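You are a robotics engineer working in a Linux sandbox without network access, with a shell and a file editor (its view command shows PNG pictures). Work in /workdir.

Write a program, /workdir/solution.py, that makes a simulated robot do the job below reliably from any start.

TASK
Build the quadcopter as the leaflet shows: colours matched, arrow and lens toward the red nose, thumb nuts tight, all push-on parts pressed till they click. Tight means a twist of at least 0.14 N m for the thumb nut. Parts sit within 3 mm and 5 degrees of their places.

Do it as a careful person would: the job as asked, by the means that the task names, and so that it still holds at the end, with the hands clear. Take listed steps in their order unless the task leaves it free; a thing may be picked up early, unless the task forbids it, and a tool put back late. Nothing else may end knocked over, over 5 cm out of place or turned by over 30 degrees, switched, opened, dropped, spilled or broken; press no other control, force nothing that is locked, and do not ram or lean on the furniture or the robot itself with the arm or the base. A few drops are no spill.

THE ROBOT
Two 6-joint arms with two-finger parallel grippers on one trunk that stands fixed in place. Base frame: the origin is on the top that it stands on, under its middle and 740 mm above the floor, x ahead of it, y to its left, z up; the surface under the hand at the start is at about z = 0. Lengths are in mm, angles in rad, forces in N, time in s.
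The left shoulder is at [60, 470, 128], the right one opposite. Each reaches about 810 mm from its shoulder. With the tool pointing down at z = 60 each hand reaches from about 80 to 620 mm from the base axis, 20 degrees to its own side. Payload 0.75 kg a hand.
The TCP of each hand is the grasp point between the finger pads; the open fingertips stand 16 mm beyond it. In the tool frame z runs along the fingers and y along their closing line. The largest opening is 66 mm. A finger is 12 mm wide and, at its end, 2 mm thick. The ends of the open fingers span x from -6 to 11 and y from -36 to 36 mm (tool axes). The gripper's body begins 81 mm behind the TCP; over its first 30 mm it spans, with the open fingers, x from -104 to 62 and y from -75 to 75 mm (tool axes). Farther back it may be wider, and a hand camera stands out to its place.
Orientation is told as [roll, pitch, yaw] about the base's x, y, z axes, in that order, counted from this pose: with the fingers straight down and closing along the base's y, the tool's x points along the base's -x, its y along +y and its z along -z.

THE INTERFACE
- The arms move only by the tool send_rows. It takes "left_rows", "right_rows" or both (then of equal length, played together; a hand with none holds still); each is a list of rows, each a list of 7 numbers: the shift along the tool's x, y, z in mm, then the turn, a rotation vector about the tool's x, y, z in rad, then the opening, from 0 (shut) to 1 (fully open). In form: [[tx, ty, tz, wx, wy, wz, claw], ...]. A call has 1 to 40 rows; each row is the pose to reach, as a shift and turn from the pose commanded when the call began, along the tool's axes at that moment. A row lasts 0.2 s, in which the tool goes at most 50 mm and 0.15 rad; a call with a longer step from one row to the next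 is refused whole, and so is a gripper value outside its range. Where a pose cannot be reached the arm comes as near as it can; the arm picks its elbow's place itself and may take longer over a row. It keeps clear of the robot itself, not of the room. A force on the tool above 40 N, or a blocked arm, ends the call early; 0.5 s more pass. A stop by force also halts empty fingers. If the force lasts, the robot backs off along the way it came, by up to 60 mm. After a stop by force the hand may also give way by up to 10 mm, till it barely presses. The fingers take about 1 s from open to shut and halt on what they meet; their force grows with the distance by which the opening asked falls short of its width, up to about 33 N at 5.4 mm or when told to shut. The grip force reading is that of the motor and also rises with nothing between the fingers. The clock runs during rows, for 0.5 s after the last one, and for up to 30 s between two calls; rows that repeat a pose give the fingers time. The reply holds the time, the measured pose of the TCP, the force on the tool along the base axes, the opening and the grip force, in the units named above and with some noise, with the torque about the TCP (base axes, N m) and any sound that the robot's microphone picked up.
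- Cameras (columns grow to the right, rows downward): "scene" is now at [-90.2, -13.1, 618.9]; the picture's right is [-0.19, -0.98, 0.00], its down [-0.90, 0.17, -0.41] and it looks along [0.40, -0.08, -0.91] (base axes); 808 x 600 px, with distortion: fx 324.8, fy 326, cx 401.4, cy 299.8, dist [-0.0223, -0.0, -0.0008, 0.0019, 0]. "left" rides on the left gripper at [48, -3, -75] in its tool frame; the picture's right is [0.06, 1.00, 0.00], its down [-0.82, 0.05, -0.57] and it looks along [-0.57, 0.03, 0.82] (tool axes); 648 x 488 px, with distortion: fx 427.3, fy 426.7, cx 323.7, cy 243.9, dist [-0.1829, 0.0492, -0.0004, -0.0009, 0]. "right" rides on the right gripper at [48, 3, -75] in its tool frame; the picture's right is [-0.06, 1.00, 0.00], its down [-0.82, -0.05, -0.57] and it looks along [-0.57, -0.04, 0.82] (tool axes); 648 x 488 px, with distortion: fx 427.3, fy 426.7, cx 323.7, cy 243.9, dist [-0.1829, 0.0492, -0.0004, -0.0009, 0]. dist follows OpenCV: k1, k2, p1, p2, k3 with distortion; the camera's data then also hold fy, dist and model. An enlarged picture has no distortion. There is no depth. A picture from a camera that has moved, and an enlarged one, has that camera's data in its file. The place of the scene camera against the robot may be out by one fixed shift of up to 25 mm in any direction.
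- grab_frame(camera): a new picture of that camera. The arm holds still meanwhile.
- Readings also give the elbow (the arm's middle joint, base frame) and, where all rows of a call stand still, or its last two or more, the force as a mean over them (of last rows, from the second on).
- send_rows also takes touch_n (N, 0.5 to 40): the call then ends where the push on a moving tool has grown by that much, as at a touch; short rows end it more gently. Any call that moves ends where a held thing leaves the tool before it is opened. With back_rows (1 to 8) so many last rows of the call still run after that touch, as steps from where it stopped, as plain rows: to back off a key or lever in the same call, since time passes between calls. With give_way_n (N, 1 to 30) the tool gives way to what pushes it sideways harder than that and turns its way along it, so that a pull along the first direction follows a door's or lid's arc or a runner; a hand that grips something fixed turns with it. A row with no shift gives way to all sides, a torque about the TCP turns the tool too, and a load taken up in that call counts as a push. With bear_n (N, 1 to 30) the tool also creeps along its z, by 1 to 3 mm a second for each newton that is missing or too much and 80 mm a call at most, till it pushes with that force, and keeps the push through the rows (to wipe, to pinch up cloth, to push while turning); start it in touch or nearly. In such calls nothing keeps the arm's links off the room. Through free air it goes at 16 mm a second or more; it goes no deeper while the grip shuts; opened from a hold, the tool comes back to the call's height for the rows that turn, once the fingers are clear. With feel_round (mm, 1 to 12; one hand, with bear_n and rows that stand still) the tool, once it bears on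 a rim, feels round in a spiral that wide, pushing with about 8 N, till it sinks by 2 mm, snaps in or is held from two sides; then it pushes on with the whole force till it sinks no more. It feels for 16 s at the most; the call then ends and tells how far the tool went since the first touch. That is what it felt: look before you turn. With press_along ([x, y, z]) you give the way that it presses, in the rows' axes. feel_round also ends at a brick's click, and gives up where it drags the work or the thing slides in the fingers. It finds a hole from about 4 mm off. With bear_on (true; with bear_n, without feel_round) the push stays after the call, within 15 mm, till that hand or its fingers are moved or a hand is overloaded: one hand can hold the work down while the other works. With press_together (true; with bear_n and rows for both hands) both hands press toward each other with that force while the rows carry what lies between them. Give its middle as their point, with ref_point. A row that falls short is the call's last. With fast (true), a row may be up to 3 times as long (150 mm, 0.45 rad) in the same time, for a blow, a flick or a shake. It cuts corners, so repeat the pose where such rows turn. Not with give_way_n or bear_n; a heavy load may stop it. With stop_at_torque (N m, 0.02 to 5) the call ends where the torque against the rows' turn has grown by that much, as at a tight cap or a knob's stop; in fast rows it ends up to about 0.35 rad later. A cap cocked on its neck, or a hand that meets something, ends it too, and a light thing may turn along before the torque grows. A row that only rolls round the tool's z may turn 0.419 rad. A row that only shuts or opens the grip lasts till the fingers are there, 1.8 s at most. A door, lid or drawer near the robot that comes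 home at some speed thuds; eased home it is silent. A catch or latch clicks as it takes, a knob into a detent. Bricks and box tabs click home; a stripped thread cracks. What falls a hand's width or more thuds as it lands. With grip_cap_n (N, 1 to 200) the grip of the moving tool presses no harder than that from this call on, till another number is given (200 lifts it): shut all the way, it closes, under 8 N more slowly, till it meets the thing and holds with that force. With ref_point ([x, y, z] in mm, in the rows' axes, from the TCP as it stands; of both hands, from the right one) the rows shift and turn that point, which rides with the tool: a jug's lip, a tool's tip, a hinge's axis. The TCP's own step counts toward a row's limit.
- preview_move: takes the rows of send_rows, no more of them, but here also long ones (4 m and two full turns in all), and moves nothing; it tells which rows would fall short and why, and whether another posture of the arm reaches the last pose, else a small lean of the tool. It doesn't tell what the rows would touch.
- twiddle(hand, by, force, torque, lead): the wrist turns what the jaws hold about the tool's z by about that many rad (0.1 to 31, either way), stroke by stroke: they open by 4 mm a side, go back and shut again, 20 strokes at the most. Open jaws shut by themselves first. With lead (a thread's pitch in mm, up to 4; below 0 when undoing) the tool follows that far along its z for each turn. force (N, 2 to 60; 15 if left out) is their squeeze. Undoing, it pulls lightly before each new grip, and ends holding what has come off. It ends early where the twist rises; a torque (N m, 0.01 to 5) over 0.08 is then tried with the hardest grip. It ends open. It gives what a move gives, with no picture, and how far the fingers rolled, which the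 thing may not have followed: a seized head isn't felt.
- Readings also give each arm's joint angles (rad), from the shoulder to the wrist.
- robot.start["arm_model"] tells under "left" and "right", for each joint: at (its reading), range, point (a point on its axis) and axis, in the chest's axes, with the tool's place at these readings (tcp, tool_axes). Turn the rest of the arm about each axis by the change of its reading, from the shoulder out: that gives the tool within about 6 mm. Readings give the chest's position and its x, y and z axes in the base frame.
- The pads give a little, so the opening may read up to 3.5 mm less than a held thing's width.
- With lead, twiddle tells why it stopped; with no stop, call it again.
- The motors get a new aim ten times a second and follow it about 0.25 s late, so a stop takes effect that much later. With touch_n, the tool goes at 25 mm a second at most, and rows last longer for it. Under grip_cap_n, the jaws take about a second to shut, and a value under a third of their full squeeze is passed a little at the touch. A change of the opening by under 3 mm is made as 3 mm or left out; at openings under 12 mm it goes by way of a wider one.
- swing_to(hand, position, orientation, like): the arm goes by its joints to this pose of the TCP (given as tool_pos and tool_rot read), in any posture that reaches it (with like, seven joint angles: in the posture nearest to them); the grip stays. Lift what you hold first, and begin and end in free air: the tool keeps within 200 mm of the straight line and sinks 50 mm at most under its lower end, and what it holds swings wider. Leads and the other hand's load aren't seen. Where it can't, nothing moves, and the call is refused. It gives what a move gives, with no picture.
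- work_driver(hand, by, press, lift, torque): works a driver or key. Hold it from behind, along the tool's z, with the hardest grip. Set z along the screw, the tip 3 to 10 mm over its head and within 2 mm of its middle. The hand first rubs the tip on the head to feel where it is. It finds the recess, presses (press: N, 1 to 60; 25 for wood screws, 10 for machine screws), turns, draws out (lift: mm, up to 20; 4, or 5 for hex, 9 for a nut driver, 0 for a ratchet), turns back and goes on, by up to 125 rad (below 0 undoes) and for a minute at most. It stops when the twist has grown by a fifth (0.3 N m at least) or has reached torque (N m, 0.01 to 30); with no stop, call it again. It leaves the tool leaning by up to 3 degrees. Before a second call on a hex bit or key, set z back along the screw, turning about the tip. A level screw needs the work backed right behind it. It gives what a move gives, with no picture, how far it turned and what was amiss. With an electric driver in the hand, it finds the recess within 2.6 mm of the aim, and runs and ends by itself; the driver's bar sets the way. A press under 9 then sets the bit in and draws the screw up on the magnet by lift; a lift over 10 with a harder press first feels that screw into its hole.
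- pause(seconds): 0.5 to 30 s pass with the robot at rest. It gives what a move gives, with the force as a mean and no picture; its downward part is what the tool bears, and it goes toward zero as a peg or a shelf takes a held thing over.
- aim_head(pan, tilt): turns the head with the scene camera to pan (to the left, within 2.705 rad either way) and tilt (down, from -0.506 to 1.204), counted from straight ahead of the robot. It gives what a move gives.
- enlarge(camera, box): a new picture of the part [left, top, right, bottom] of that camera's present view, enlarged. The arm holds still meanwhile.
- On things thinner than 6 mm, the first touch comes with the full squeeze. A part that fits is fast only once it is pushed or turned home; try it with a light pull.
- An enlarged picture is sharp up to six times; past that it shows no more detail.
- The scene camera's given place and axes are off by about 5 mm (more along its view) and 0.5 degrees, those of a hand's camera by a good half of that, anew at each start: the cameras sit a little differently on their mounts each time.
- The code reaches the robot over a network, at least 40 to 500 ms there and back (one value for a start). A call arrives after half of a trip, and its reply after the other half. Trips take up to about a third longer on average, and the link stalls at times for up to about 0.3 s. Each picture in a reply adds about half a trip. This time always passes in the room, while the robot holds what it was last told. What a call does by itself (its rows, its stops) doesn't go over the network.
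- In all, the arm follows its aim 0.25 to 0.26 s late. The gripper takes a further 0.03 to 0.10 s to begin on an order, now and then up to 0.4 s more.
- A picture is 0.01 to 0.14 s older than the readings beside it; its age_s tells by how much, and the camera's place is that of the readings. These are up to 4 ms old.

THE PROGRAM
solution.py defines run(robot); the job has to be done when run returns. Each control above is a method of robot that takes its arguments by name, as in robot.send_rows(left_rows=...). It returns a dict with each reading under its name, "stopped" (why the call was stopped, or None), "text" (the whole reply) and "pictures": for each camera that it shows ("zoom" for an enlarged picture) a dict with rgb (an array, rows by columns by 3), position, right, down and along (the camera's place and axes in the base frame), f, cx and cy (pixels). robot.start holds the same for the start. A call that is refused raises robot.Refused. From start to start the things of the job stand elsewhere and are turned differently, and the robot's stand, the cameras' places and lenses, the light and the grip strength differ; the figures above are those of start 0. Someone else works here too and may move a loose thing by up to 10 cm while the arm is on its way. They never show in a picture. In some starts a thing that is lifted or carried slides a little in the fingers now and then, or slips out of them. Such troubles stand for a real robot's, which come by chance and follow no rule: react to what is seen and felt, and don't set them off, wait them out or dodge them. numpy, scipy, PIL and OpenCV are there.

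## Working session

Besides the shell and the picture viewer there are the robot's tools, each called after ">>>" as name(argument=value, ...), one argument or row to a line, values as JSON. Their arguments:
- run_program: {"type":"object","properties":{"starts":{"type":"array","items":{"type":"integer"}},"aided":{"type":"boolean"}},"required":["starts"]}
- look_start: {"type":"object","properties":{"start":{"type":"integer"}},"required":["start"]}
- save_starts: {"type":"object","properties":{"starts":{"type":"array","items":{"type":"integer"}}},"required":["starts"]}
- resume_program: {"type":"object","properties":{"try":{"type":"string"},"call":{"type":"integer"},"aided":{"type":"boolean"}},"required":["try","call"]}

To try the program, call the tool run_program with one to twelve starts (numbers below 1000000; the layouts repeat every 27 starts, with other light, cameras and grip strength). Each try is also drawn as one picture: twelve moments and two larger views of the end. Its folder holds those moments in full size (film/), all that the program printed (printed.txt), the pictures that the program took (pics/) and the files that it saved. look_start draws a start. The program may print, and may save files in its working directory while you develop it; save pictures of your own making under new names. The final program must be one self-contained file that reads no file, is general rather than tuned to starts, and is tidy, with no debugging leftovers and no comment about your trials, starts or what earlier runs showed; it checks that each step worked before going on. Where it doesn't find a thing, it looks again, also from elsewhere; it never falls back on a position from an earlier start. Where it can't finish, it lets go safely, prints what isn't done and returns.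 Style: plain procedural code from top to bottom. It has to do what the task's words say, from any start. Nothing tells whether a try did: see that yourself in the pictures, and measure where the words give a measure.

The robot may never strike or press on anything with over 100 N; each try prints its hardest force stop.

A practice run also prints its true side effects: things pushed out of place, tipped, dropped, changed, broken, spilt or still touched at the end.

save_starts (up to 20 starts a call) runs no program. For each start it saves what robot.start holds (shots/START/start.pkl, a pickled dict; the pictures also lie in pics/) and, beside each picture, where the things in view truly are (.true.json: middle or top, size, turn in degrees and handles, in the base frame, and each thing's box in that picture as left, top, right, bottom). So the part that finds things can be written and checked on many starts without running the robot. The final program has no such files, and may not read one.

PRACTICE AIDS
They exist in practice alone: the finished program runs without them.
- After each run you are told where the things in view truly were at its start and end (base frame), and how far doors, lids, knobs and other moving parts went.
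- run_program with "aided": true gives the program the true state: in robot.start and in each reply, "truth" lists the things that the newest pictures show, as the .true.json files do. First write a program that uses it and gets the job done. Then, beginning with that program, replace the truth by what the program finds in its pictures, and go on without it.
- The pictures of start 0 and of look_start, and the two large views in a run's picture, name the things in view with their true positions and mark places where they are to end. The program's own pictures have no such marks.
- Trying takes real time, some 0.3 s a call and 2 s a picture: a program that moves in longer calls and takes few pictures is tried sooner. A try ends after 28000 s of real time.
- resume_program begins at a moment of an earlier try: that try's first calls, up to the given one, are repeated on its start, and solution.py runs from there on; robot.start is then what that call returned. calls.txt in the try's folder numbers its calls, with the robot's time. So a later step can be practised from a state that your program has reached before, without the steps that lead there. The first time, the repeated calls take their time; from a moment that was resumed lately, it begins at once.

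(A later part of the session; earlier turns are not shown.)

>>> run_program(
  starts=[0,1,2,3,4,5],
  aided=true,
)

```text
start 0: the program ran to its end; ended at 867 s after 483 calls; force stops 0; side effects: none; picture: runs/050_start0/film.png
truly, at the start (base frame, mm): drone body middle [252.0, -108.0, 15.0], turned -107.0 degrees; motor arm middle [131.0, 43.0, 19.0], turned 54.0 degrees; motor arm middle [169.0, 251.0, 19.0], turned 90.0 degrees; motor arm middle [221.0, 121.0, 19.0], turned 78.0 degrees; motor arm middle [259.0, 291.0, 19.0], turned 104.0 degrees; top deck middle [370.0, 213.0, 7.0], turned -177.0 degrees; flight controller middle [220.0, -245.0, 7.0], turned -118.0 degrees; canopy middle [383.0, -108.0, 12.0], turned -154.0 degrees; battery pack middle [219.0, -314.0, 13.0], turned -58.0 degrees; drone camera middle [157.0, -335.0, 11.0], turned 19.0 degrees; antenna middle [221.0, 6.0, 8.0], turned -30.0 degrees; propeller middle [274.0, -598.0, 9.0], turned 107.0 degrees; propeller middle [237.0, -451.0, 9.0], turned 145.0 degrees; propeller middle [331.0, -520.0, 9.0], turned -78.0 degrees; propeller middle [383.0, -410.0, 9.0], turned -158.0 degrees; thumb nut middle [315.0, -226.0, 7.0], turned 107.0 degrees
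truly, at the end (base frame, mm): drone body middle [252.0, -108.0, 15.0], turned -107.0 degrees; motor arm middle [131.0, 43.0, 19.0], turned 54.0 degrees; motor arm middle [234.0, 260.0, 19.0], turned -136.0 degrees; motor arm middle [221.0, 121.0, 19.0], turned 78.0 degrees; motor arm middle [375.0, 379.0, 19.0], turned -46.0 degrees; top deck middle [370.0, 213.0, 7.0], turned -177.0 degrees; flight controller middle [220.0, -245.0, 7.0], turned -118.0 degrees; canopy middle [383.0, -108.0, 12.0], turned -154.0 degrees; battery pack middle [219.0, -314.0, 13.0], turned -58.0 degrees; drone camera middle [435.0, -379.0, 11.0], turned 135.0 degrees; antenna middle [221.0, 6.0, 8.0], turned -30.0 degrees; propeller middle [274.0, -598.0, 9.0], turned 107.0 degrees; propeller middle [237.0, -451.0, 9.0], turned 145.0 degrees; propeller middle [331.0, -520.0, 9.0], turned -78.0 degrees; propeller middle [374.0, -318.0, 9.0], turned 178.0 degrees; thumb nut middle [315.0, -226.0, 7.0], turned 107.0 degrees
Not done: arm, arm, arm, arm, deck, nut, nut, nut, nut, controller, canopy, battery, camera, antenna, propeller, propeller, propeller, propeller

start 1: the program ran to its end; ended at 791 s after 480 calls; force stops 0; side effects: none; picture: runs/050_start1/film.png
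truly, at the start (base frame, mm): drone body middle [352.0, -26.0, 15.0], turned -50.0 degrees; motor arm middle [79.0, 130.0, 19.0], turned 115.0 degrees; motor arm middle [104.0, 274.0, 19.0], turned 86.0 degrees; motor arm middle [234.0, 259.0, 19.0], turned 62.0 degrees; motor arm middle [345.0, 328.0, 19.0], turned 56.0 degrees; top deck middle [284.0, 494.0, 7.0], turned -38.0 degrees; flight controller middle [196.0, -76.0, 7.0], turned -46.0 degrees; canopy middle [305.0, 102.0, 12.0], turned 135.0 degrees; battery pack middle [220.0, -264.0, 13.0], turned -51.0 degrees; drone camera middle [220.0, -188.0, 11.0], turned -21.0 degrees; antenna middle [304.0, 178.0, 8.0], turned -121.0 degrees; propeller middle [360.0, -151.0, 9.0], turned 156.0 degrees; propeller middle [383.0, -439.0, 9.0], turned 142.0 degrees; propeller middle [498.0, -220.0, 9.0], turned -175.0 degrees; propeller middle [494.0, -328.0, 9.0], turned -160.0 degrees; thumb nut middle [77.0, -48.0, 7.0], turned 154.0 degrees
truly, at the end (base frame, mm): drone body middle [352.0, -26.0, 15.0], turned -50.0 degrees; motor arm middle [79.0, 130.0, 19.0], turned 115.0 degrees; motor arm middle [104.0, 274.0, 19.0], turned 86.0 degrees; motor arm middle [230.0, 236.0, 19.0], turned 44.0 degrees; motor arm middle [414.0, 353.0, 19.0], turned 179.0 degrees; top deck middle [284.0, 494.0, 7.0], turned -38.0 degrees; flight controller middle [196.0, -76.0, 7.0], turned -46.0 degrees; canopy middle [305.0, 102.0, 12.0], turned 135.0 degrees; battery pack middle [220.0, -264.0, 13.0], turned -51.0 degrees; drone camera middle [149.0, -139.0, 11.0], turned 134.0 degrees; antenna middle [304.0, 178.0, 8.0], turned -121.0 degrees; propeller middle [360.0, -151.0, 9.0], turned 156.0 degrees; propeller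 middle [383.0, -439.0, 9.0], turned 142.0 degrees; propeller middle [289.0, -339.0, 9.0], turned 18.0 degrees; propeller middle [494.0, -328.0, 9.0], turned -160.0 degrees; thumb nut middle [77.0, -48.0, 7.0], turned 154.0 degrees
Not done: arm, arm, arm, arm, deck, nut, nut, nut, nut, controller, canopy, battery, camera, antenna, propeller, propeller, propeller, propeller

start 2: the program ran to its end; ended at 1546 s after 969 calls; force stops 0; side effects: none; picture: runs/050_start2/film.png
truly, at the start (base frame, mm): drone body middle [241.0, 65.0, 15.0], turned 85.0 degrees; motor arm middle [187.0, 228.0, 19.0], turned 56.0 degrees; motor arm middle [260.0, 350.0, 19.0], turned 94.0 degrees; motor arm middle [386.0, 152.0, 19.0], turned 118.0 degrees; motor arm middle [373.0, 395.0, 19.0], turned 106.0 degrees; top deck middle [526.0, 269.0, 7.0], turned -78.0 degrees; flight controller middle [440.0, -226.0, 7.0], turned 171.0 degrees; canopy middle [495.0, -159.0, 12.0], turned 60.0 degrees; battery pack middle [282.0, -355.0, 13.0], turned 117.0 degrees; drone camera middle [217.0, -310.0, 11.0], turned -178.0 degrees; antenna middle [276.0, 226.0, 8.0], turned 139.0 degrees; propeller middle [417.0, -98.0, 9.0], turned -102.0 degrees; propeller middle [484.0, -390.0, 9.0], turned 3.0 degrees; propeller middle [471.0, 7.0, 9.0], turned 140.0 degrees; propeller middle [300.0, -161.0, 9.0], turned -70.0 degrees; thumb nut middle [320.0, -36.0, 7.0], turned 15.0 degrees
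truly, at the end (base frame, mm): drone body middle [241.0, 65.0, 15.0], turned 85.0 degrees; motor arm middle [187.0, 228.0, 19.0], turned 56.0 degrees; motor arm middle [293.0, 317.0, 12.0], turned 5.0 degrees; motor arm middle [411.0, 160.0, 12.0], turned 6.0 degrees; motor arm middle [373.0, 395.0, 19.0], turned 106.0 degrees; top deck middle [526.0, 269.0, 7.0], turned -78.0 degrees; flight controller middle [440.0, -226.0, 7.0], turned 171.0 degrees; canopy middle [495.0, -159.0, 12.0], turned 60.0 degrees; battery pack middle [282.0, -355.0, 13.0], turned 117.0 degrees; drone camera middle [233.0, 181.0, 11.0], turned 90.0 degrees; antenna middle [276.0, 226.0, 8.0], turned 139.0 degrees; propeller middle [417.0, -98.0, 9.0], turned -102.0 degrees; propeller middle [484.0, -390.0, 9.0], turned 3.0 degrees; propeller middle [471.0, 7.0, 9.0], turned 140.0 degrees; propeller middle [114.0, -219.0, 9.0], turned 90.0 degrees; thumb nut middle [333.0, -103.0, 7.0], turned -109.0 degrees
Not done: arm, arm, arm, arm, deck, nut, nut, nut, nut, controller, canopy, battery, camera, antenna, propeller, propeller, propeller, propeller

start 3: the program ran to its end; ended at 1018 s after 624 calls; force stops 3, the hardest at 45 N; side effects: none; picture: runs/050_start3/film.png
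truly, at the start (base frame, mm): drone body middle [225.0, 38.0, 15.0], turned 42.0 degrees; motor arm middle [202.0, 180.0, 19.0], turned 113.0 degrees; motor arm middle [229.0, 308.0, 19.0], turned 89.0 degrees; motor arm middle [290.0, 207.0, 19.0], turned 72.0 degrees; motor arm middle [324.0, 371.0, 19.0], turned 93.0 degrees; top deck middle [438.0, 190.0, 7.0], turned -147.0 degrees; flight controller middle [489.0, -46.0, 7.0], turned 134.0 degrees; canopy middle [352.0, -90.0, 12.0], turned -158.0 degrees; battery pack middle [398.0, -353.0, 13.0], turned 134.0 degrees; propeller middle [393.0, -264.0, 9.0], turned 124.0 degrees; propeller middle [270.0, -360.0, 9.0], turned -36.0 degrees; propeller middle [398.0, -468.0, 9.0], turned -75.0 degrees; thumb nut middle [284.0, -133.0, 7.0], turned 174.0 degrees; thumb nut middle [341.0, 28.0, 7.0], turned -51.0 degrees; thumb nut middle [560.0, -327.0, 7.0], turned 27.0 degrees; thumb nut middle [345.0, -19.0, 7.0], turned 53.0 degrees
truly, at the end (base frame, mm): drone body middle [225.0, 38.0, 15.0], turned 42.0 degrees; motor arm middle [203.0, 179.0, 19.0], turned 113.0 degrees; motor arm middle [221.0, 290.0, 19.0], turned 156.0 degrees; motor arm middle [324.0, 371.0, 19.0], turned 93.0 degrees; top deck middle [438.0, 190.0, 7.0], turned -147.0 degrees; canopy middle [352.0, -90.0, 12.0], turned -158.0 degrees; battery pack middle [398.0, -353.0, 13.0], turned 134.0 degrees; drone camera middle [370.0, -213.0, 10.0], turned 104.0 degrees; propeller middle [392.0, -265.0, 9.0], turned 134.0 degrees; propeller middle [398.0, -468.0, 9.0], turned -75.0 degrees; thumb nut middle [560.0, -327.0, 7.0], turned 27.0 degrees; thumb nut middle [356.0, 245.0, 7.0], turned 101.0 degrees
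Not done: arm, arm, arm, arm, deck, nut, nut, nut, nut, controller, canopy, battery, camera, antenna, propeller, propeller, propeller, propeller

start 4: the program ran to its end; ended at 854 s after 582 calls; force stops 0; side effects: none; picture: runs/050_start4/film.png
truly, at the start (base frame, mm): drone body middle [435.0, -99.0, 15.0], turned -33.0 degrees; motor arm middle [153.0, 71.0, 19.0], turned 100.0 degrees; motor arm middle [245.0, 214.0, 19.0], turned 88.0 degrees; motor arm middle [308.0, 98.0, 19.0], turned 87.0 degrees; motor arm middle [347.0, 314.0, 19.0], turned 68.0 degrees; top deck middle [432.0, 123.0, 7.0], turned 148.0 degrees; flight controller middle [314.0, -174.0, 7.0], turned 61.0 degrees; canopy middle [472.0, -307.0, 12.0], turned -77.0 degrees; battery pack middle [198.0, -320.0, 13.0], turned 73.0 degrees; drone camera middle [317.0, -434.0, 11.0], turned -8.0 degrees; antenna middle [585.0, 270.0, 8.0], turned 155.0 degrees; propeller middle [199.0, -132.0, 9.0], turned 30.0 degrees; propeller middle [543.0, -314.0, 9.0], turned 115.0 degrees; propeller middle [278.0, -38.0, 9.0], turned 97.0 degrees; propeller middle [466.0, -533.0, 9.0], turned 3.0 degrees; thumb nut middle [249.0, 46.0, 7.0], turned -25.0 degrees
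truly, at the end (base frame, mm): drone body middle [435.0, -99.0, 15.0], turned -33.0 degrees; motor arm middle [153.0, 71.0, 19.0], turned 100.0 degrees; motor arm middle [245.0, 214.0, 19.0], turned 88.0 degrees; motor arm middle [308.0, 98.0, 19.0], turned 87.0 degrees; motor arm middle [407.0, 275.0, 19.0], turned 1.0 degrees; top deck middle [432.0, 123.0, 7.0], turned 148.0 degrees; flight controller middle [314.0, -174.0, 7.0], turned 61.0 degrees; canopy middle [472.0, -307.0, 12.0], turned -77.0 degrees; battery pack middle [198.0, -320.0, 13.0], turned 73.0 degrees; drone camera middle [303.0, -400.0, 11.0], turned 0.0 degrees; antenna middle [585.0, 270.0, 8.0], turned 155.0 degrees; propeller middle [107.0, 219.0, 9.0], turned 45.0 degrees; propeller middle [543.0, -314.0, 9.0], turned 115.0 degrees; propeller middle [278.0, -38.0, 9.0], turned 97.0 degrees; propeller middle [466.0, -533.0, 9.0], turned 3.0 degrees; thumb nut middle [249.0, 46.0, 7.0], turned -25.0 degrees
Not done: arm, arm, arm, arm, deck, nut, nut, nut, nut, controller, canopy, battery, camera, antenna, propeller, propeller, propeller, propeller

start 5: the program ran to its end; ended at 599 s after 342 calls; force stops 0; side effects: none; picture: runs/050_start5/film.png
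truly, at the start (base frame, mm): drone body middle [237.0, -91.0, 15.0], turned 45.0 degrees; motor arm middle [141.0, 107.0, 19.0], turned 118.0 degrees; motor arm middle [105.0, 271.0, 19.0], turned 51.0 degrees; motor arm middle [210.0, 221.0, 19.0], turned 93.0 degrees; motor arm middle [328.0, 345.0, 19.0], turned 123.0 degrees; top deck middle [396.0, 145.0, 7.0], turned 137.0 degrees; flight controller middle [400.0, -2.0, 7.0], turned -59.0 degrees; canopy middle [307.0, -502.0, 12.0], turned 0.0 degrees; battery pack middle [243.0, -403.0, 13.0], turned 128.0 degrees; drone camera middle [178.0, -398.0, 11.0], turned -6.0 degrees; antenna middle [211.0, 80.0, 8.0], turned 128.0 degrees; propeller middle [429.0, -238.0, 9.0], turned -31.0 degrees; propeller middle [496.0, -340.0, 9.0], turned 105.0 degrees; propeller middle [215.0, -317.0, 9.0], turned 31.0 degrees; propeller middle [397.0, -128.0, 9.0], turned -151.0 degrees; thumb nut middle [335.0, -232.0, 7.0], turned -135.0 degrees
truly, at the end (base frame, mm): drone body middle [237.0, -91.0, 15.0], turned 45.0 degrees; motor arm middle [141.0, 107.0, 19.0], turned 118.0 degrees; motor arm middle [105.0, 271.0, 19.0], turned 51.0 degrees; motor arm middle [269.0, 205.0, 19.0], turned 1.0 degrees; motor arm middle [328.0, 345.0, 19.0], turned 123.0 degrees; top deck middle [396.0, 145.0, 7.0], turned 137.0 degrees; flight controller middle [400.0, -2.0, 7.0], turned -59.0 degrees; canopy middle [307.0, -502.0, 12.0], turned 0.0 degrees; battery pack middle [243.0, -403.0, 13.0], turned 128.0 degrees; drone camera middle [178.0, -398.0, 11.0], turned -6.0 degrees; antenna middle [211.0, 80.0, 8.0], turned 128.0 degrees; propeller middle [396.0, -228.0, 9.0], turned -178.0 degrees; propeller middle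 [496.0, -340.0, 9.0], turned 105.0 degrees; propeller middle [215.0, -317.0, 9.0], turned 31.0 degrees; propeller middle [397.0, -128.0, 9.0], turned -151.0 degrees; thumb nut middle [340.0, -387.0, 7.0], turned -171.0 degrees
Not done: arm, arm, arm, arm, deck, nut, nut, nut, nut, controller, canopy, battery, camera, antenna, propeller, propeller, propeller, propeller
```

```bash
cd /workdir/runs; for s in 0 1 2; do echo "=== $s"; grep -E "#####|SETBACK|STOP|===== |Traceback|Error" 050_start$s/dbg.txt | cut -c1-210; done
```

```text
=== 0
[51] ##### DROPPED purple arm [250.   240.    72.95]
[59] ##### TIPPED purple arm down [-0.07  1.    0.07] [295.43 242.78  11.76] [('motor arm', [298.0, 242.0, 13.0], 'tilt', 93, -170.0)]
[59] ===== carry purple arm 6.9 left [295.43 242.78  11.76] [347.03 402.97]
[97] ##### END purple arm down [-0.1  0.  -1. ] [371.84 381.47  19.52] [('motor arm', [375.0, 379.0, 19.0], 'tilt', 6, -46.0)]
[114] ##### DROPPED nut [ 350.   -180.     63.69]
[126] ##### TIPPED nut down [1. 0. 0.] [ 360.29 -191.78    9.75] []
[126] ===== carry nut 16.0 right [ 360.29 -191.78    9.75] [ 356.52 -180.  ]
[155] SETBACK the nut is not where it was
[163] ##### TIPPED nut down [1. 0. 0.] [ 347.34 -180.06    9.75] []
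[163] ===== carry nut 16.0 right [ 347.34 -180.06    9.75] [ 356.52 -180.  ]
[167] SETBACK the nut lies otherwise than it did
[169] ##### TIPPED nut down [ 1.  0. -0.] [ 351.05 -180.09    9.75] []
[169] ===== carry nut 0.7 right [ 351.05 -180.09    9.75] [ 350. -180.]
[202] ##### END nut down [-0.  0. -1.] [ 351.03 -179.1     6.52] []
[222] ##### DROPPED purple propeller [ 390.   -400.     57.78]
[231] ##### TIPPED purple propeller down [0.   1.   0.08] [ 397.72 -278.96    7.59] [('propeller', [401.0, -278.0, 8.0], 'tilt', 89, -10.0)]
[231] ===== carry purple propeller 2.3 right [ 397.72 -278.96    7.59] [ 370. -320.]
[248] SETBACK the right hand is held up
[250] ##### TIPPED purple propeller down [-0.    1.    0.07] [ 398.74 -279.47    7.6 ] [('propeller', [402.0, -274.0, 8.0], 'tilt', 89, -11.0)]
[250] ===== carry purple propeller 2.4 right [ 398.74 -279.47    7.6 ] [ 370. -320.]
[284] ##### END purple propeller down [ 0.  0. -1.] [ 370.63 -319.46    8.89] [('propeller', [374.0, -318.0, 9.0], 'tilt', 0, 178.0)]
[304] ##### DROPPED camera [ 390.   -240.     58.46]
[313] ##### TIPPED camera down [ 0. -1.  0.] [ 378.35 -300.13    9.98] [('drone camera', [381.0, -299.0, 10.0], 'tilt', 90, -11.0), ('propeller', [374.0, -318.0, 9.0], 'tilt', 0, 178.0)]
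[313] ===== carry camera 18.1 right [ 378.35 -300.13    9.98] [ 418.97 -375.47]
[345] ##### TIPPED camera down [-0. -1.  0.] [ 430.23 -381.06   10.01] [('drone camera', [433.0, -380.0, 10.0], 'tilt', 90, 38.0)]
[345] ===== carry camera 1.1 right [ 430.23 -381.06   10.01] [ 426.75 -383.25]
[383] ##### END camera down [ 0. -0. -1.] [ 432.32 -380.08   11.01] [('drone camera', [435.0, -379.0, 11.0], 'tilt', 0, 135.0)]
[404] ##### DROPPED purple arm [110.   220.    60.33]
[414] ##### TIPPED purple arm down [-0.07 -1.    0.07] [101.71 229.52  11.8 ] [('motor arm', [106.0, 228.0, 12.0], 'tilt', 93, -84.0)]
[414] ===== carry purple arm 6.8 left [101.71 229.52  11.8 ] [252.97 282.97]
[449] ##### END purple arm down [-0.1   0.   -0.99] [230.7  261.43  19.6 ] [('motor arm', [234.0, 260.0, 19.0], 'tilt', 6, -136.0)]
[469] ##### DROPPED nut [ 370.   -260.     65.49]
[481] ##### END nut down [-0.  0. -1.] [ 352.18 -231.74    6.52] []
=== 1
[51] ##### DROPPED orange arm [230.   260.    70.81]
[60] ##### TIPPED orange arm down [-0.07  1.    0.07] [240.51 245.44  11.76] [('motor arm', [242.0, 242.0, 12.0], 'tilt', 93, 151.0)]
[60] ===== carry orange arm 0.1 left [240.51 245.44  11.76] [207.03 217.03]
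[96] ##### END orange arm down [-0.1  -0.   -0.99] [228.7  239.56  19.58] [('motor arm', [230.0, 236.0, 19.0], 'tilt', 6, 44.0)]
[117] ##### DROPPED nut [ 350.   -260.     52.57]
[130] ##### END nut down [ 0. -0. -1.] [ 353.05 -254.98    6.52] []
[151] ##### DROPPED orange propeller [ 370.   -340.     58.72]
[164] ##### TIPPED orange propeller down [0.   1.   0.08] [ 325.49 -281.27    7.59] [('propeller', [325.0, -289.0, 8.0], 'tilt', 89, 23.0)]
[164] ===== carry orange propeller 17.4 right [ 325.49 -281.27    7.59] [ 290.   -331.43]
[168] SETBACK the orange propeller is not where it was
[180] ##### TIPPED orange propeller down [0.   1.   0.08] [ 325.91 -281.12    7.57] [('propeller', [325.0, -289.0, 8.0], 'tilt', 89, 23.0)]
[180] ===== carry orange propeller 18.2 right [ 325.91 -281.12    7.57] [ 290.   -348.57]
[193] SETBACK the right hand is held up
[195] ##### TIPPED orange propeller down [0.   1.   0.08] [ 325.98 -281.71    7.59] [('propeller', [325.0, -288.0, 8.0], 'tilt', 89, 22.0)]
[195] ===== carry orange propeller 6.4 right [ 325.98 -281.71    7.59] [ 290. -340.]
[211] SETBACK the fingers missed the orange propeller
[214] ##### TIPPED orange propeller down [0.   1.   0.08] [ 324.55 -279.44    7.55] [('propeller', [327.0, -293.0, 8.0], 'tilt', 89, 23.0)]
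[214] ===== carry orange propeller 20.1 right [ 324.55 -279.44    7.55] [ 443.94 -233.94]
[231] SETBACK the fingers missed the orange propeller
[234] ##### TIPPED orange propeller down [0.   1.   0.08] [ 328.05 -285.84    7.54] [('propeller', [316.0, -262.0, 8.0], 'tilt', 89, -24.0)]
[234] ===== carry orange propeller 18.1 right [ 328.05 -285.84    7.54] [ 290.   -348.57]
[237] SETBACK the orange propeller lies otherwise than it did
[239] ##### TIPPED orange propeller down [0.   1.   0.08] [ 319.08 -259.96    7.57] [('propeller', [316.0, -262.0, 8.0], 'tilt', 89, -24.0)]
[239] ===== carry orange propeller 4.1 right [ 319.08 -259.96    7.57] [ 130. -180.]
[253] SETBACK the right hand is held up
[255] ##### TIPPED orange propeller down [0.   1.   0.08] [ 319.18 -262.38    7.58] [('propeller', [318.0, -258.0, 8.0], 'tilt', 89, -24.0)]
[255] ===== carry orange propeller 6.2 right [ 319.18 -262.38    7.58] [ 130. -180.]
[269] SETBACK the right hand is held up
[271] ##### TIPPED orange propeller down [0.   1.   0.07] [ 322.35 -258.33    7.6 ] [('propeller', [322.0, -254.0, 8.0], 'tilt', 89, -27.0)]
[271] ===== carry orange propeller 7.0 right [ 322.35 -258.33    7.6 ] [ 290. -340.]
[306] SETBACK the orange propeller lies otherwise than it did
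[311] ##### END orange propeller down [ 0. -0. -1.] [ 292.91 -337.29    8.89] [('propeller', [289.0, -339.0, 9.0], 'tilt', 0, 18.0)]
[331] ##### DROPPED camera [ 110.   -160.     65.37]
[339] ##### TIPPED camera down [0. 1. 0.] [ 108.7  -186.89    9.98] [('drone camera', [107.0, -187.0, 10.0], 'tilt', 90, 64.0)]
[339] ===== carry camera 2.3 right [ 108.7  -186.89    9.98] [ 110.  -184.6]
[347] SETBACK the camera is not where it was
[349] ##### TIPPED camera down [0. 1. 0.] [ 108.42 -186.92   10.05] []
[349] ===== carry camera 4.3 right [ 108.42 -186.92   10.05] [ 110.  -184.6]
[352] SETBACK the camera is not where it was
[354] ##### TIPPED camera down [ 0.  1. -0.] [ 160.31 -140.83   10.02] [('drone camera', [159.0, -142.0, 10.0], 'tilt', 90, 73.0)]
[354] ===== carry camera 1.7 right [ 160.31 -140.83   10.02] [ 146.75 -143.25]
[389] ##### END camera down [ 0.  0. -1.] [ 151.13 -138.26   11.02] [('drone camera', [149.0, -139.0, 11.0], 'tilt', 0, 134.0)]
[409] ##### DROPPED purple arm [370.   360.    74.99]
[418] ##### TIPPED purple arm down [-0.07  1.    0.07] [384.18 349.88  11.8 ] [('motor arm', [387.0, 345.0, 12.0], 'tilt', 93, 169.0)]
[418] ===== carry purple arm 0.8 left [384.18 349.88  11.8 ] [442.49 360.  ]
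[450] ##### END purple arm down [-0.1   0.   -0.99] [412.96 359.38  19.6 ] [('motor arm', [414.0, 353.0, 19.0], 'tilt', 6, 179.0)]
[467] ##### DROPPED nut [ 250.  -140.    72.1]
[479] ##### END nut down [-0.  0. -1.] [ 190.49 -107.61    6.52] []
=== 2
[50] ##### DROPPED purple arm [270.   400.    69.11]
[60] ##### TIPPED purple arm down [-0.07 -1.    0.07] [268.53 387.06  11.77] [('motor arm', [271.0, 388.0, 12.0], 'tilt', 93, 81.0)]
[60] ===== carry purple arm 15.2 left [268.53 387.06  11.77] [359.75 244.08]
[91] ##### TIPPED purple arm down [-0.07 -1.    0.07] [348.41 277.54  11.75] [('motor arm', [351.0, 277.0, 12.0], 'tilt', 93, 130.0)]
[91] ===== carry purple arm 15.0 left [348.41 277.54  11.75] [359.75 244.08]
[99] SETBACK the purple arm is not where it was
[101] ##### TIPPED purple arm down [-0.07 -1.    0.07] [348.62 275.92  11.8 ] [('motor arm', [351.0, 277.0, 12.0], 'tilt', 93, 130.0)]
[101] ===== carry purple arm 15.3 left [348.62 275.92  11.8 ] [257.71 338.5 ]
[120] SETBACK the purple arm is not made out in the fingers
[121]    STOP left [340.9, 312.9, 58.8] [0.082, 0.587, 0.717] [0.3, -0.3, -0.1] [0.255, 0.29, 0.0, 1.901, 0.428, 1.398, 0.773] rows 2
[128] ##### TIPPED purple arm down [-0.07  1.    0.07] [339.9 275.3  11.8] [('motor arm', [342.0, 276.0, 12.0], 'tilt', 93, 109.0)]
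[128] ===== carry purple arm 15.1 left [339.9 275.3  11.8] [257.71 301.5 ]
[159] SETBACK the purple arm is not where it was
[165] ##### TIPPED purple arm down [-0.07  1.    0.07] [290.14 315.42  11.78] [('motor arm', [293.0, 317.0, 12.0], 'tilt', 93, 6.0)]
[165] ===== carry purple arm 15.0 left [290.14 315.42  11.78] [257.71 301.5 ]
[169] SETBACK the purple arm is not where it was
[175] ##### TIPPED purple arm down [-0.07  1.    0.07] [290.11 315.78  11.79] [('motor arm', [293.0, 317.0, 12.0], 'tilt', 93, 6.0)]
[175] ===== carry purple arm 15.3 left [290.11 315.78  11.79] [257.71 301.5 ]
[207] ##### TIPPED purple arm down [-0.07  1.    0.07] [293.19 316.75  11.78] [('motor arm', [296.0, 316.0, 12.0], 'tilt', 93, 5.0)]
[207] ===== carry purple arm 15.1 left [293.19 316.75  11.78] [257.71 301.5 ]
[211] SETBACK the purple arm is not where it was
[217] ##### TIPPED purple arm down [-0.07  0.99  0.07] [293.54 315.39  11.75] [('motor arm', [296.0, 316.0, 12.0], 'tilt', 93, 5.0)]
[217] ===== carry purple arm 15.3 left [293.54 315.39  11.75] [257.71 301.5 ]
[248] ##### TIPPED purple arm down [-0.07  1.    0.07] [288.61 317.65  11.77] [('motor arm', [291.0, 317.0, 12.0], 'tilt', 93, 6.0)]
[248] ===== carry purple arm 15.0 left [288.61 317.65  11.77] [257.71 301.5 ]
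[252] SETBACK the purple arm is not where it was
[258] ##### TIPPED purple arm down [-0.07  1.    0.07] [289.02 316.04  11.77] [('motor arm', [291.0, 317.0, 12.0], 'tilt', 93, 6.0)]
[258] ===== carry purple arm 15.3 left [289.02 316.04  11.77] [257.71 301.5 ]
[289] ##### TIPPED purple arm down [-0.07  1.    0.07] [290.12 317.02  11.76] [('motor arm', [292.0, 317.0, 12.0], 'tilt', 93, 6.0)]
[289] ===== carry purple arm 15.0 left [290.12 317.02  11.76] [257.71 301.5 ]
[293] SETBACK the purple arm is not where it was
[299] ##### TIPPED purple arm down [-0.07  1.    0.07] [290.15 315.28  11.78] [('motor arm', [292.0, 317.0, 12.0], 'tilt', 93, 6.0)]
[299] ===== carry purple arm 15.3 left [290.15 315.28  11.78] [257.71 301.5 ]
[334] ##### END purple arm down [-0.07  1.    0.07] [290.2  317.37  11.77] [('motor arm', [293.0, 317.0, 12.0], 'tilt', 93, 5.0)]
[352] ##### DROPPED nut [ 350.   -140.     63.14]
[365] ##### END nut down [-0.  0. -1.] [ 330.45 -107.37    6.52] []
[385] ##### DROPPED purple propeller [ 170.   -220.     69.75]
[393] ##### TIPPED purple propeller down [-0.    1.    0.08] [  26.96 -221.21    7.59] [('propeller', [30.0, -217.0, 8.0], 'tilt', 89, 94.0)]
[393] ===== carry purple propeller 5.3 right [  26.96 -221.21    7.59] [ 250. -200.]
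[408] SETBACK the right hand is held up
[410] ##### TIPPED purple propeller down [-0.    1.    0.08] [  25.21 -219.03    7.61] [('propeller', [26.0, -216.0, 8.0], 'tilt', 89, 93.0)]
[410] ===== carry purple propeller 5.5 right [  25.21 -219.03    7.61] [ 110. -220.]
[444] ##### END purple propeller down [ 0.  0. -1.] [ 110.16 -221.82    8.92] [('propeller', [114.0, -219.0, 9.0], 'tilt', 0, 90.0)]
[463] ##### DROPPED camera [ 250.   -220.     64.31]
[471] ##### TIPPED camera down [-1. -0. -0.] [ 245.82 -110.95   14.6 ] [('drone camera', [249.0, -109.0, 15.0], 'tilt', 90, 157.0)]
[471] ===== carry camera 16.0 right [ 245.82 -110.95   14.6 ] [ 250. -151.]
[474] SETBACK the camera lies otherwise than it did
[476] ##### TIPPED camera down [-1.  0. -0.] [ 245.8  -112.52   14.62] [('drone camera', [249.0, -109.0, 15.0], 'tilt', 90, 157.0)]
[476] ===== carry camera 16.1 right [ 245.8  -112.52   14.62] [ 250. -151.]
[506] ##### TIPPED camera down [-1.  0. -0.] [ 250.99 -139.2    14.61] [('drone camera', [254.0, -136.0, 15.0], 'tilt', 90, 0.0)]
[506] ===== carry camera 0.1 left [ 250.99 -139.2    14.61] [225.4 180. ]
[542] ##### END camera down [ 0.  0. -1.] [230.01 179.58  10.99] [('drone camera', [233.0, 181.0, 11.0], 'tilt', 0, 90.0)]
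[560] ##### DROPPED orange arm [370.   200.    67.63]
[568] ##### TIPPED orange arm down [-0.07  1.    0.07] [363.63 183.56  11.76] [('motor arm', [366.0, 185.0, 12.0], 'tilt', 93, 119.0)]
[568] ===== carry orange arm 15.1 left [363.63 183.56  11.76] [377.71 141.5 ]
[600] ##### TIPPED orange arm down [-0.07  1.    0.07] [412.08 156.67  11.85] [('motor arm', [414.0, 158.0, 12.0], 'tilt', 93, 5.0)]
[600] ===== carry orange arm 15.0 left [412.08 156.67  11.85] [377.71 141.5 ]
[631] ##### TIPPED orange arm down [-0.07  1.    0.07] [411.32 157.46  11.85] [('motor arm', [413.0, 159.0, 12.0], 'tilt', 93, 5.0)]
[631] ===== carry orange arm 15.0 left [411.32 157.46  11.85] [377.71 141.5 ]
[662] ##### TIPPED orange arm down [-0.07  1.    0.07] [408.27 156.67  11.85] [('motor arm', [410.0, 158.0, 12.0], 'tilt', 93, 7.0)]
[662] ===== carry orange arm 15.0 left [408.27 156.67  11.85] [377.71 141.5 ]
[694] ##### TIPPED orange arm down [-0.07  1.    0.07] [410.72 155.89  11.84] [('motor arm', [412.0, 158.0, 12.0], 'tilt', 93, 5.0)]
[694] ===== carry orange arm 15.0 left [410.72 155.89  11.84] [377.71 141.5 ]
[722] ##### TIPPED orange arm down [-0.07  1.    0.07] [408.6  156.23  11.85] [('motor arm', [409.0, 158.0, 12.0], 'tilt', 93, 7.0)]
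[722] ===== carry orange arm 15.0 left [408.6  156.23  11.85] [377.71 141.5 ]
[750] ##### TIPPED orange arm down [-0.07  1.    0.07] [411.35 157.32  11.82] [('motor arm', [412.0, 159.0, 12.0], 'tilt', 93, 5.0)]
[750] ===== carry orange arm 15.0 left [411.35 157.32  11.82] [377.71 141.5 ]
[783] ##### TIPPED orange arm down [-0.07  1.    0.07] [410.19 156.51  11.82] [('motor arm', [410.0, 158.0, 12.0], 'tilt', 93, 7.0)]
[783] ===== carry orange arm 15.0 left [410.19 156.51  11.82] [377.71 141.5 ]
[813] ##### TIPPED orange arm down [-0.07  1.    0.07] [409.05 156.91  11.83] [('motor arm', [410.0, 159.0, 12.0], 'tilt', 93, 6.0)]
[813] ===== carry orange arm 15.0 left [409.05 156.91  11.83] [377.71 141.5 ]
[844] ##### TIPPED orange arm down [-0.07  1.    0.07] [410.35 156.56  11.84] [('motor arm', [411.0, 158.0, 12.0], 'tilt', 93, 6.0)]
[844] ===== carry orange arm 15.0 left [410.35 156.56  11.84] [377.71 141.5 ]
[873] ##### TIPPED orange arm down [-0.07  1.    0.07] [411.92 156.32  11.84] [('motor arm', [413.0, 158.0, 12.0], 'tilt', 93, 6.0)]
[873] ===== carry orange arm 15.0 left [411.92 156.32  11.84] [377.71 141.5 ]
[904] ##### TIPPED orange arm down [-0.07  1.    0.07] [407.69 156.51  11.83] [('motor arm', [409.0, 158.0, 12.0], 'tilt', 93, 7.0)]
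[904] ===== carry orange arm 15.0 left [407.69 156.51  11.83] [377.71 141.5 ]
[938] ##### END orange arm down [-0.07  1.    0.07] [409.86 157.7   11.84] [('motor arm', [411.0, 160.0, 12.0], 'tilt', 93, 6.0)]
[956] ##### DROPPED nut [ 390.   -360.     51.19]
[967] ##### END nut down [ 0.  0. -1.] [ 388.01 -355.15    6.52] []
```

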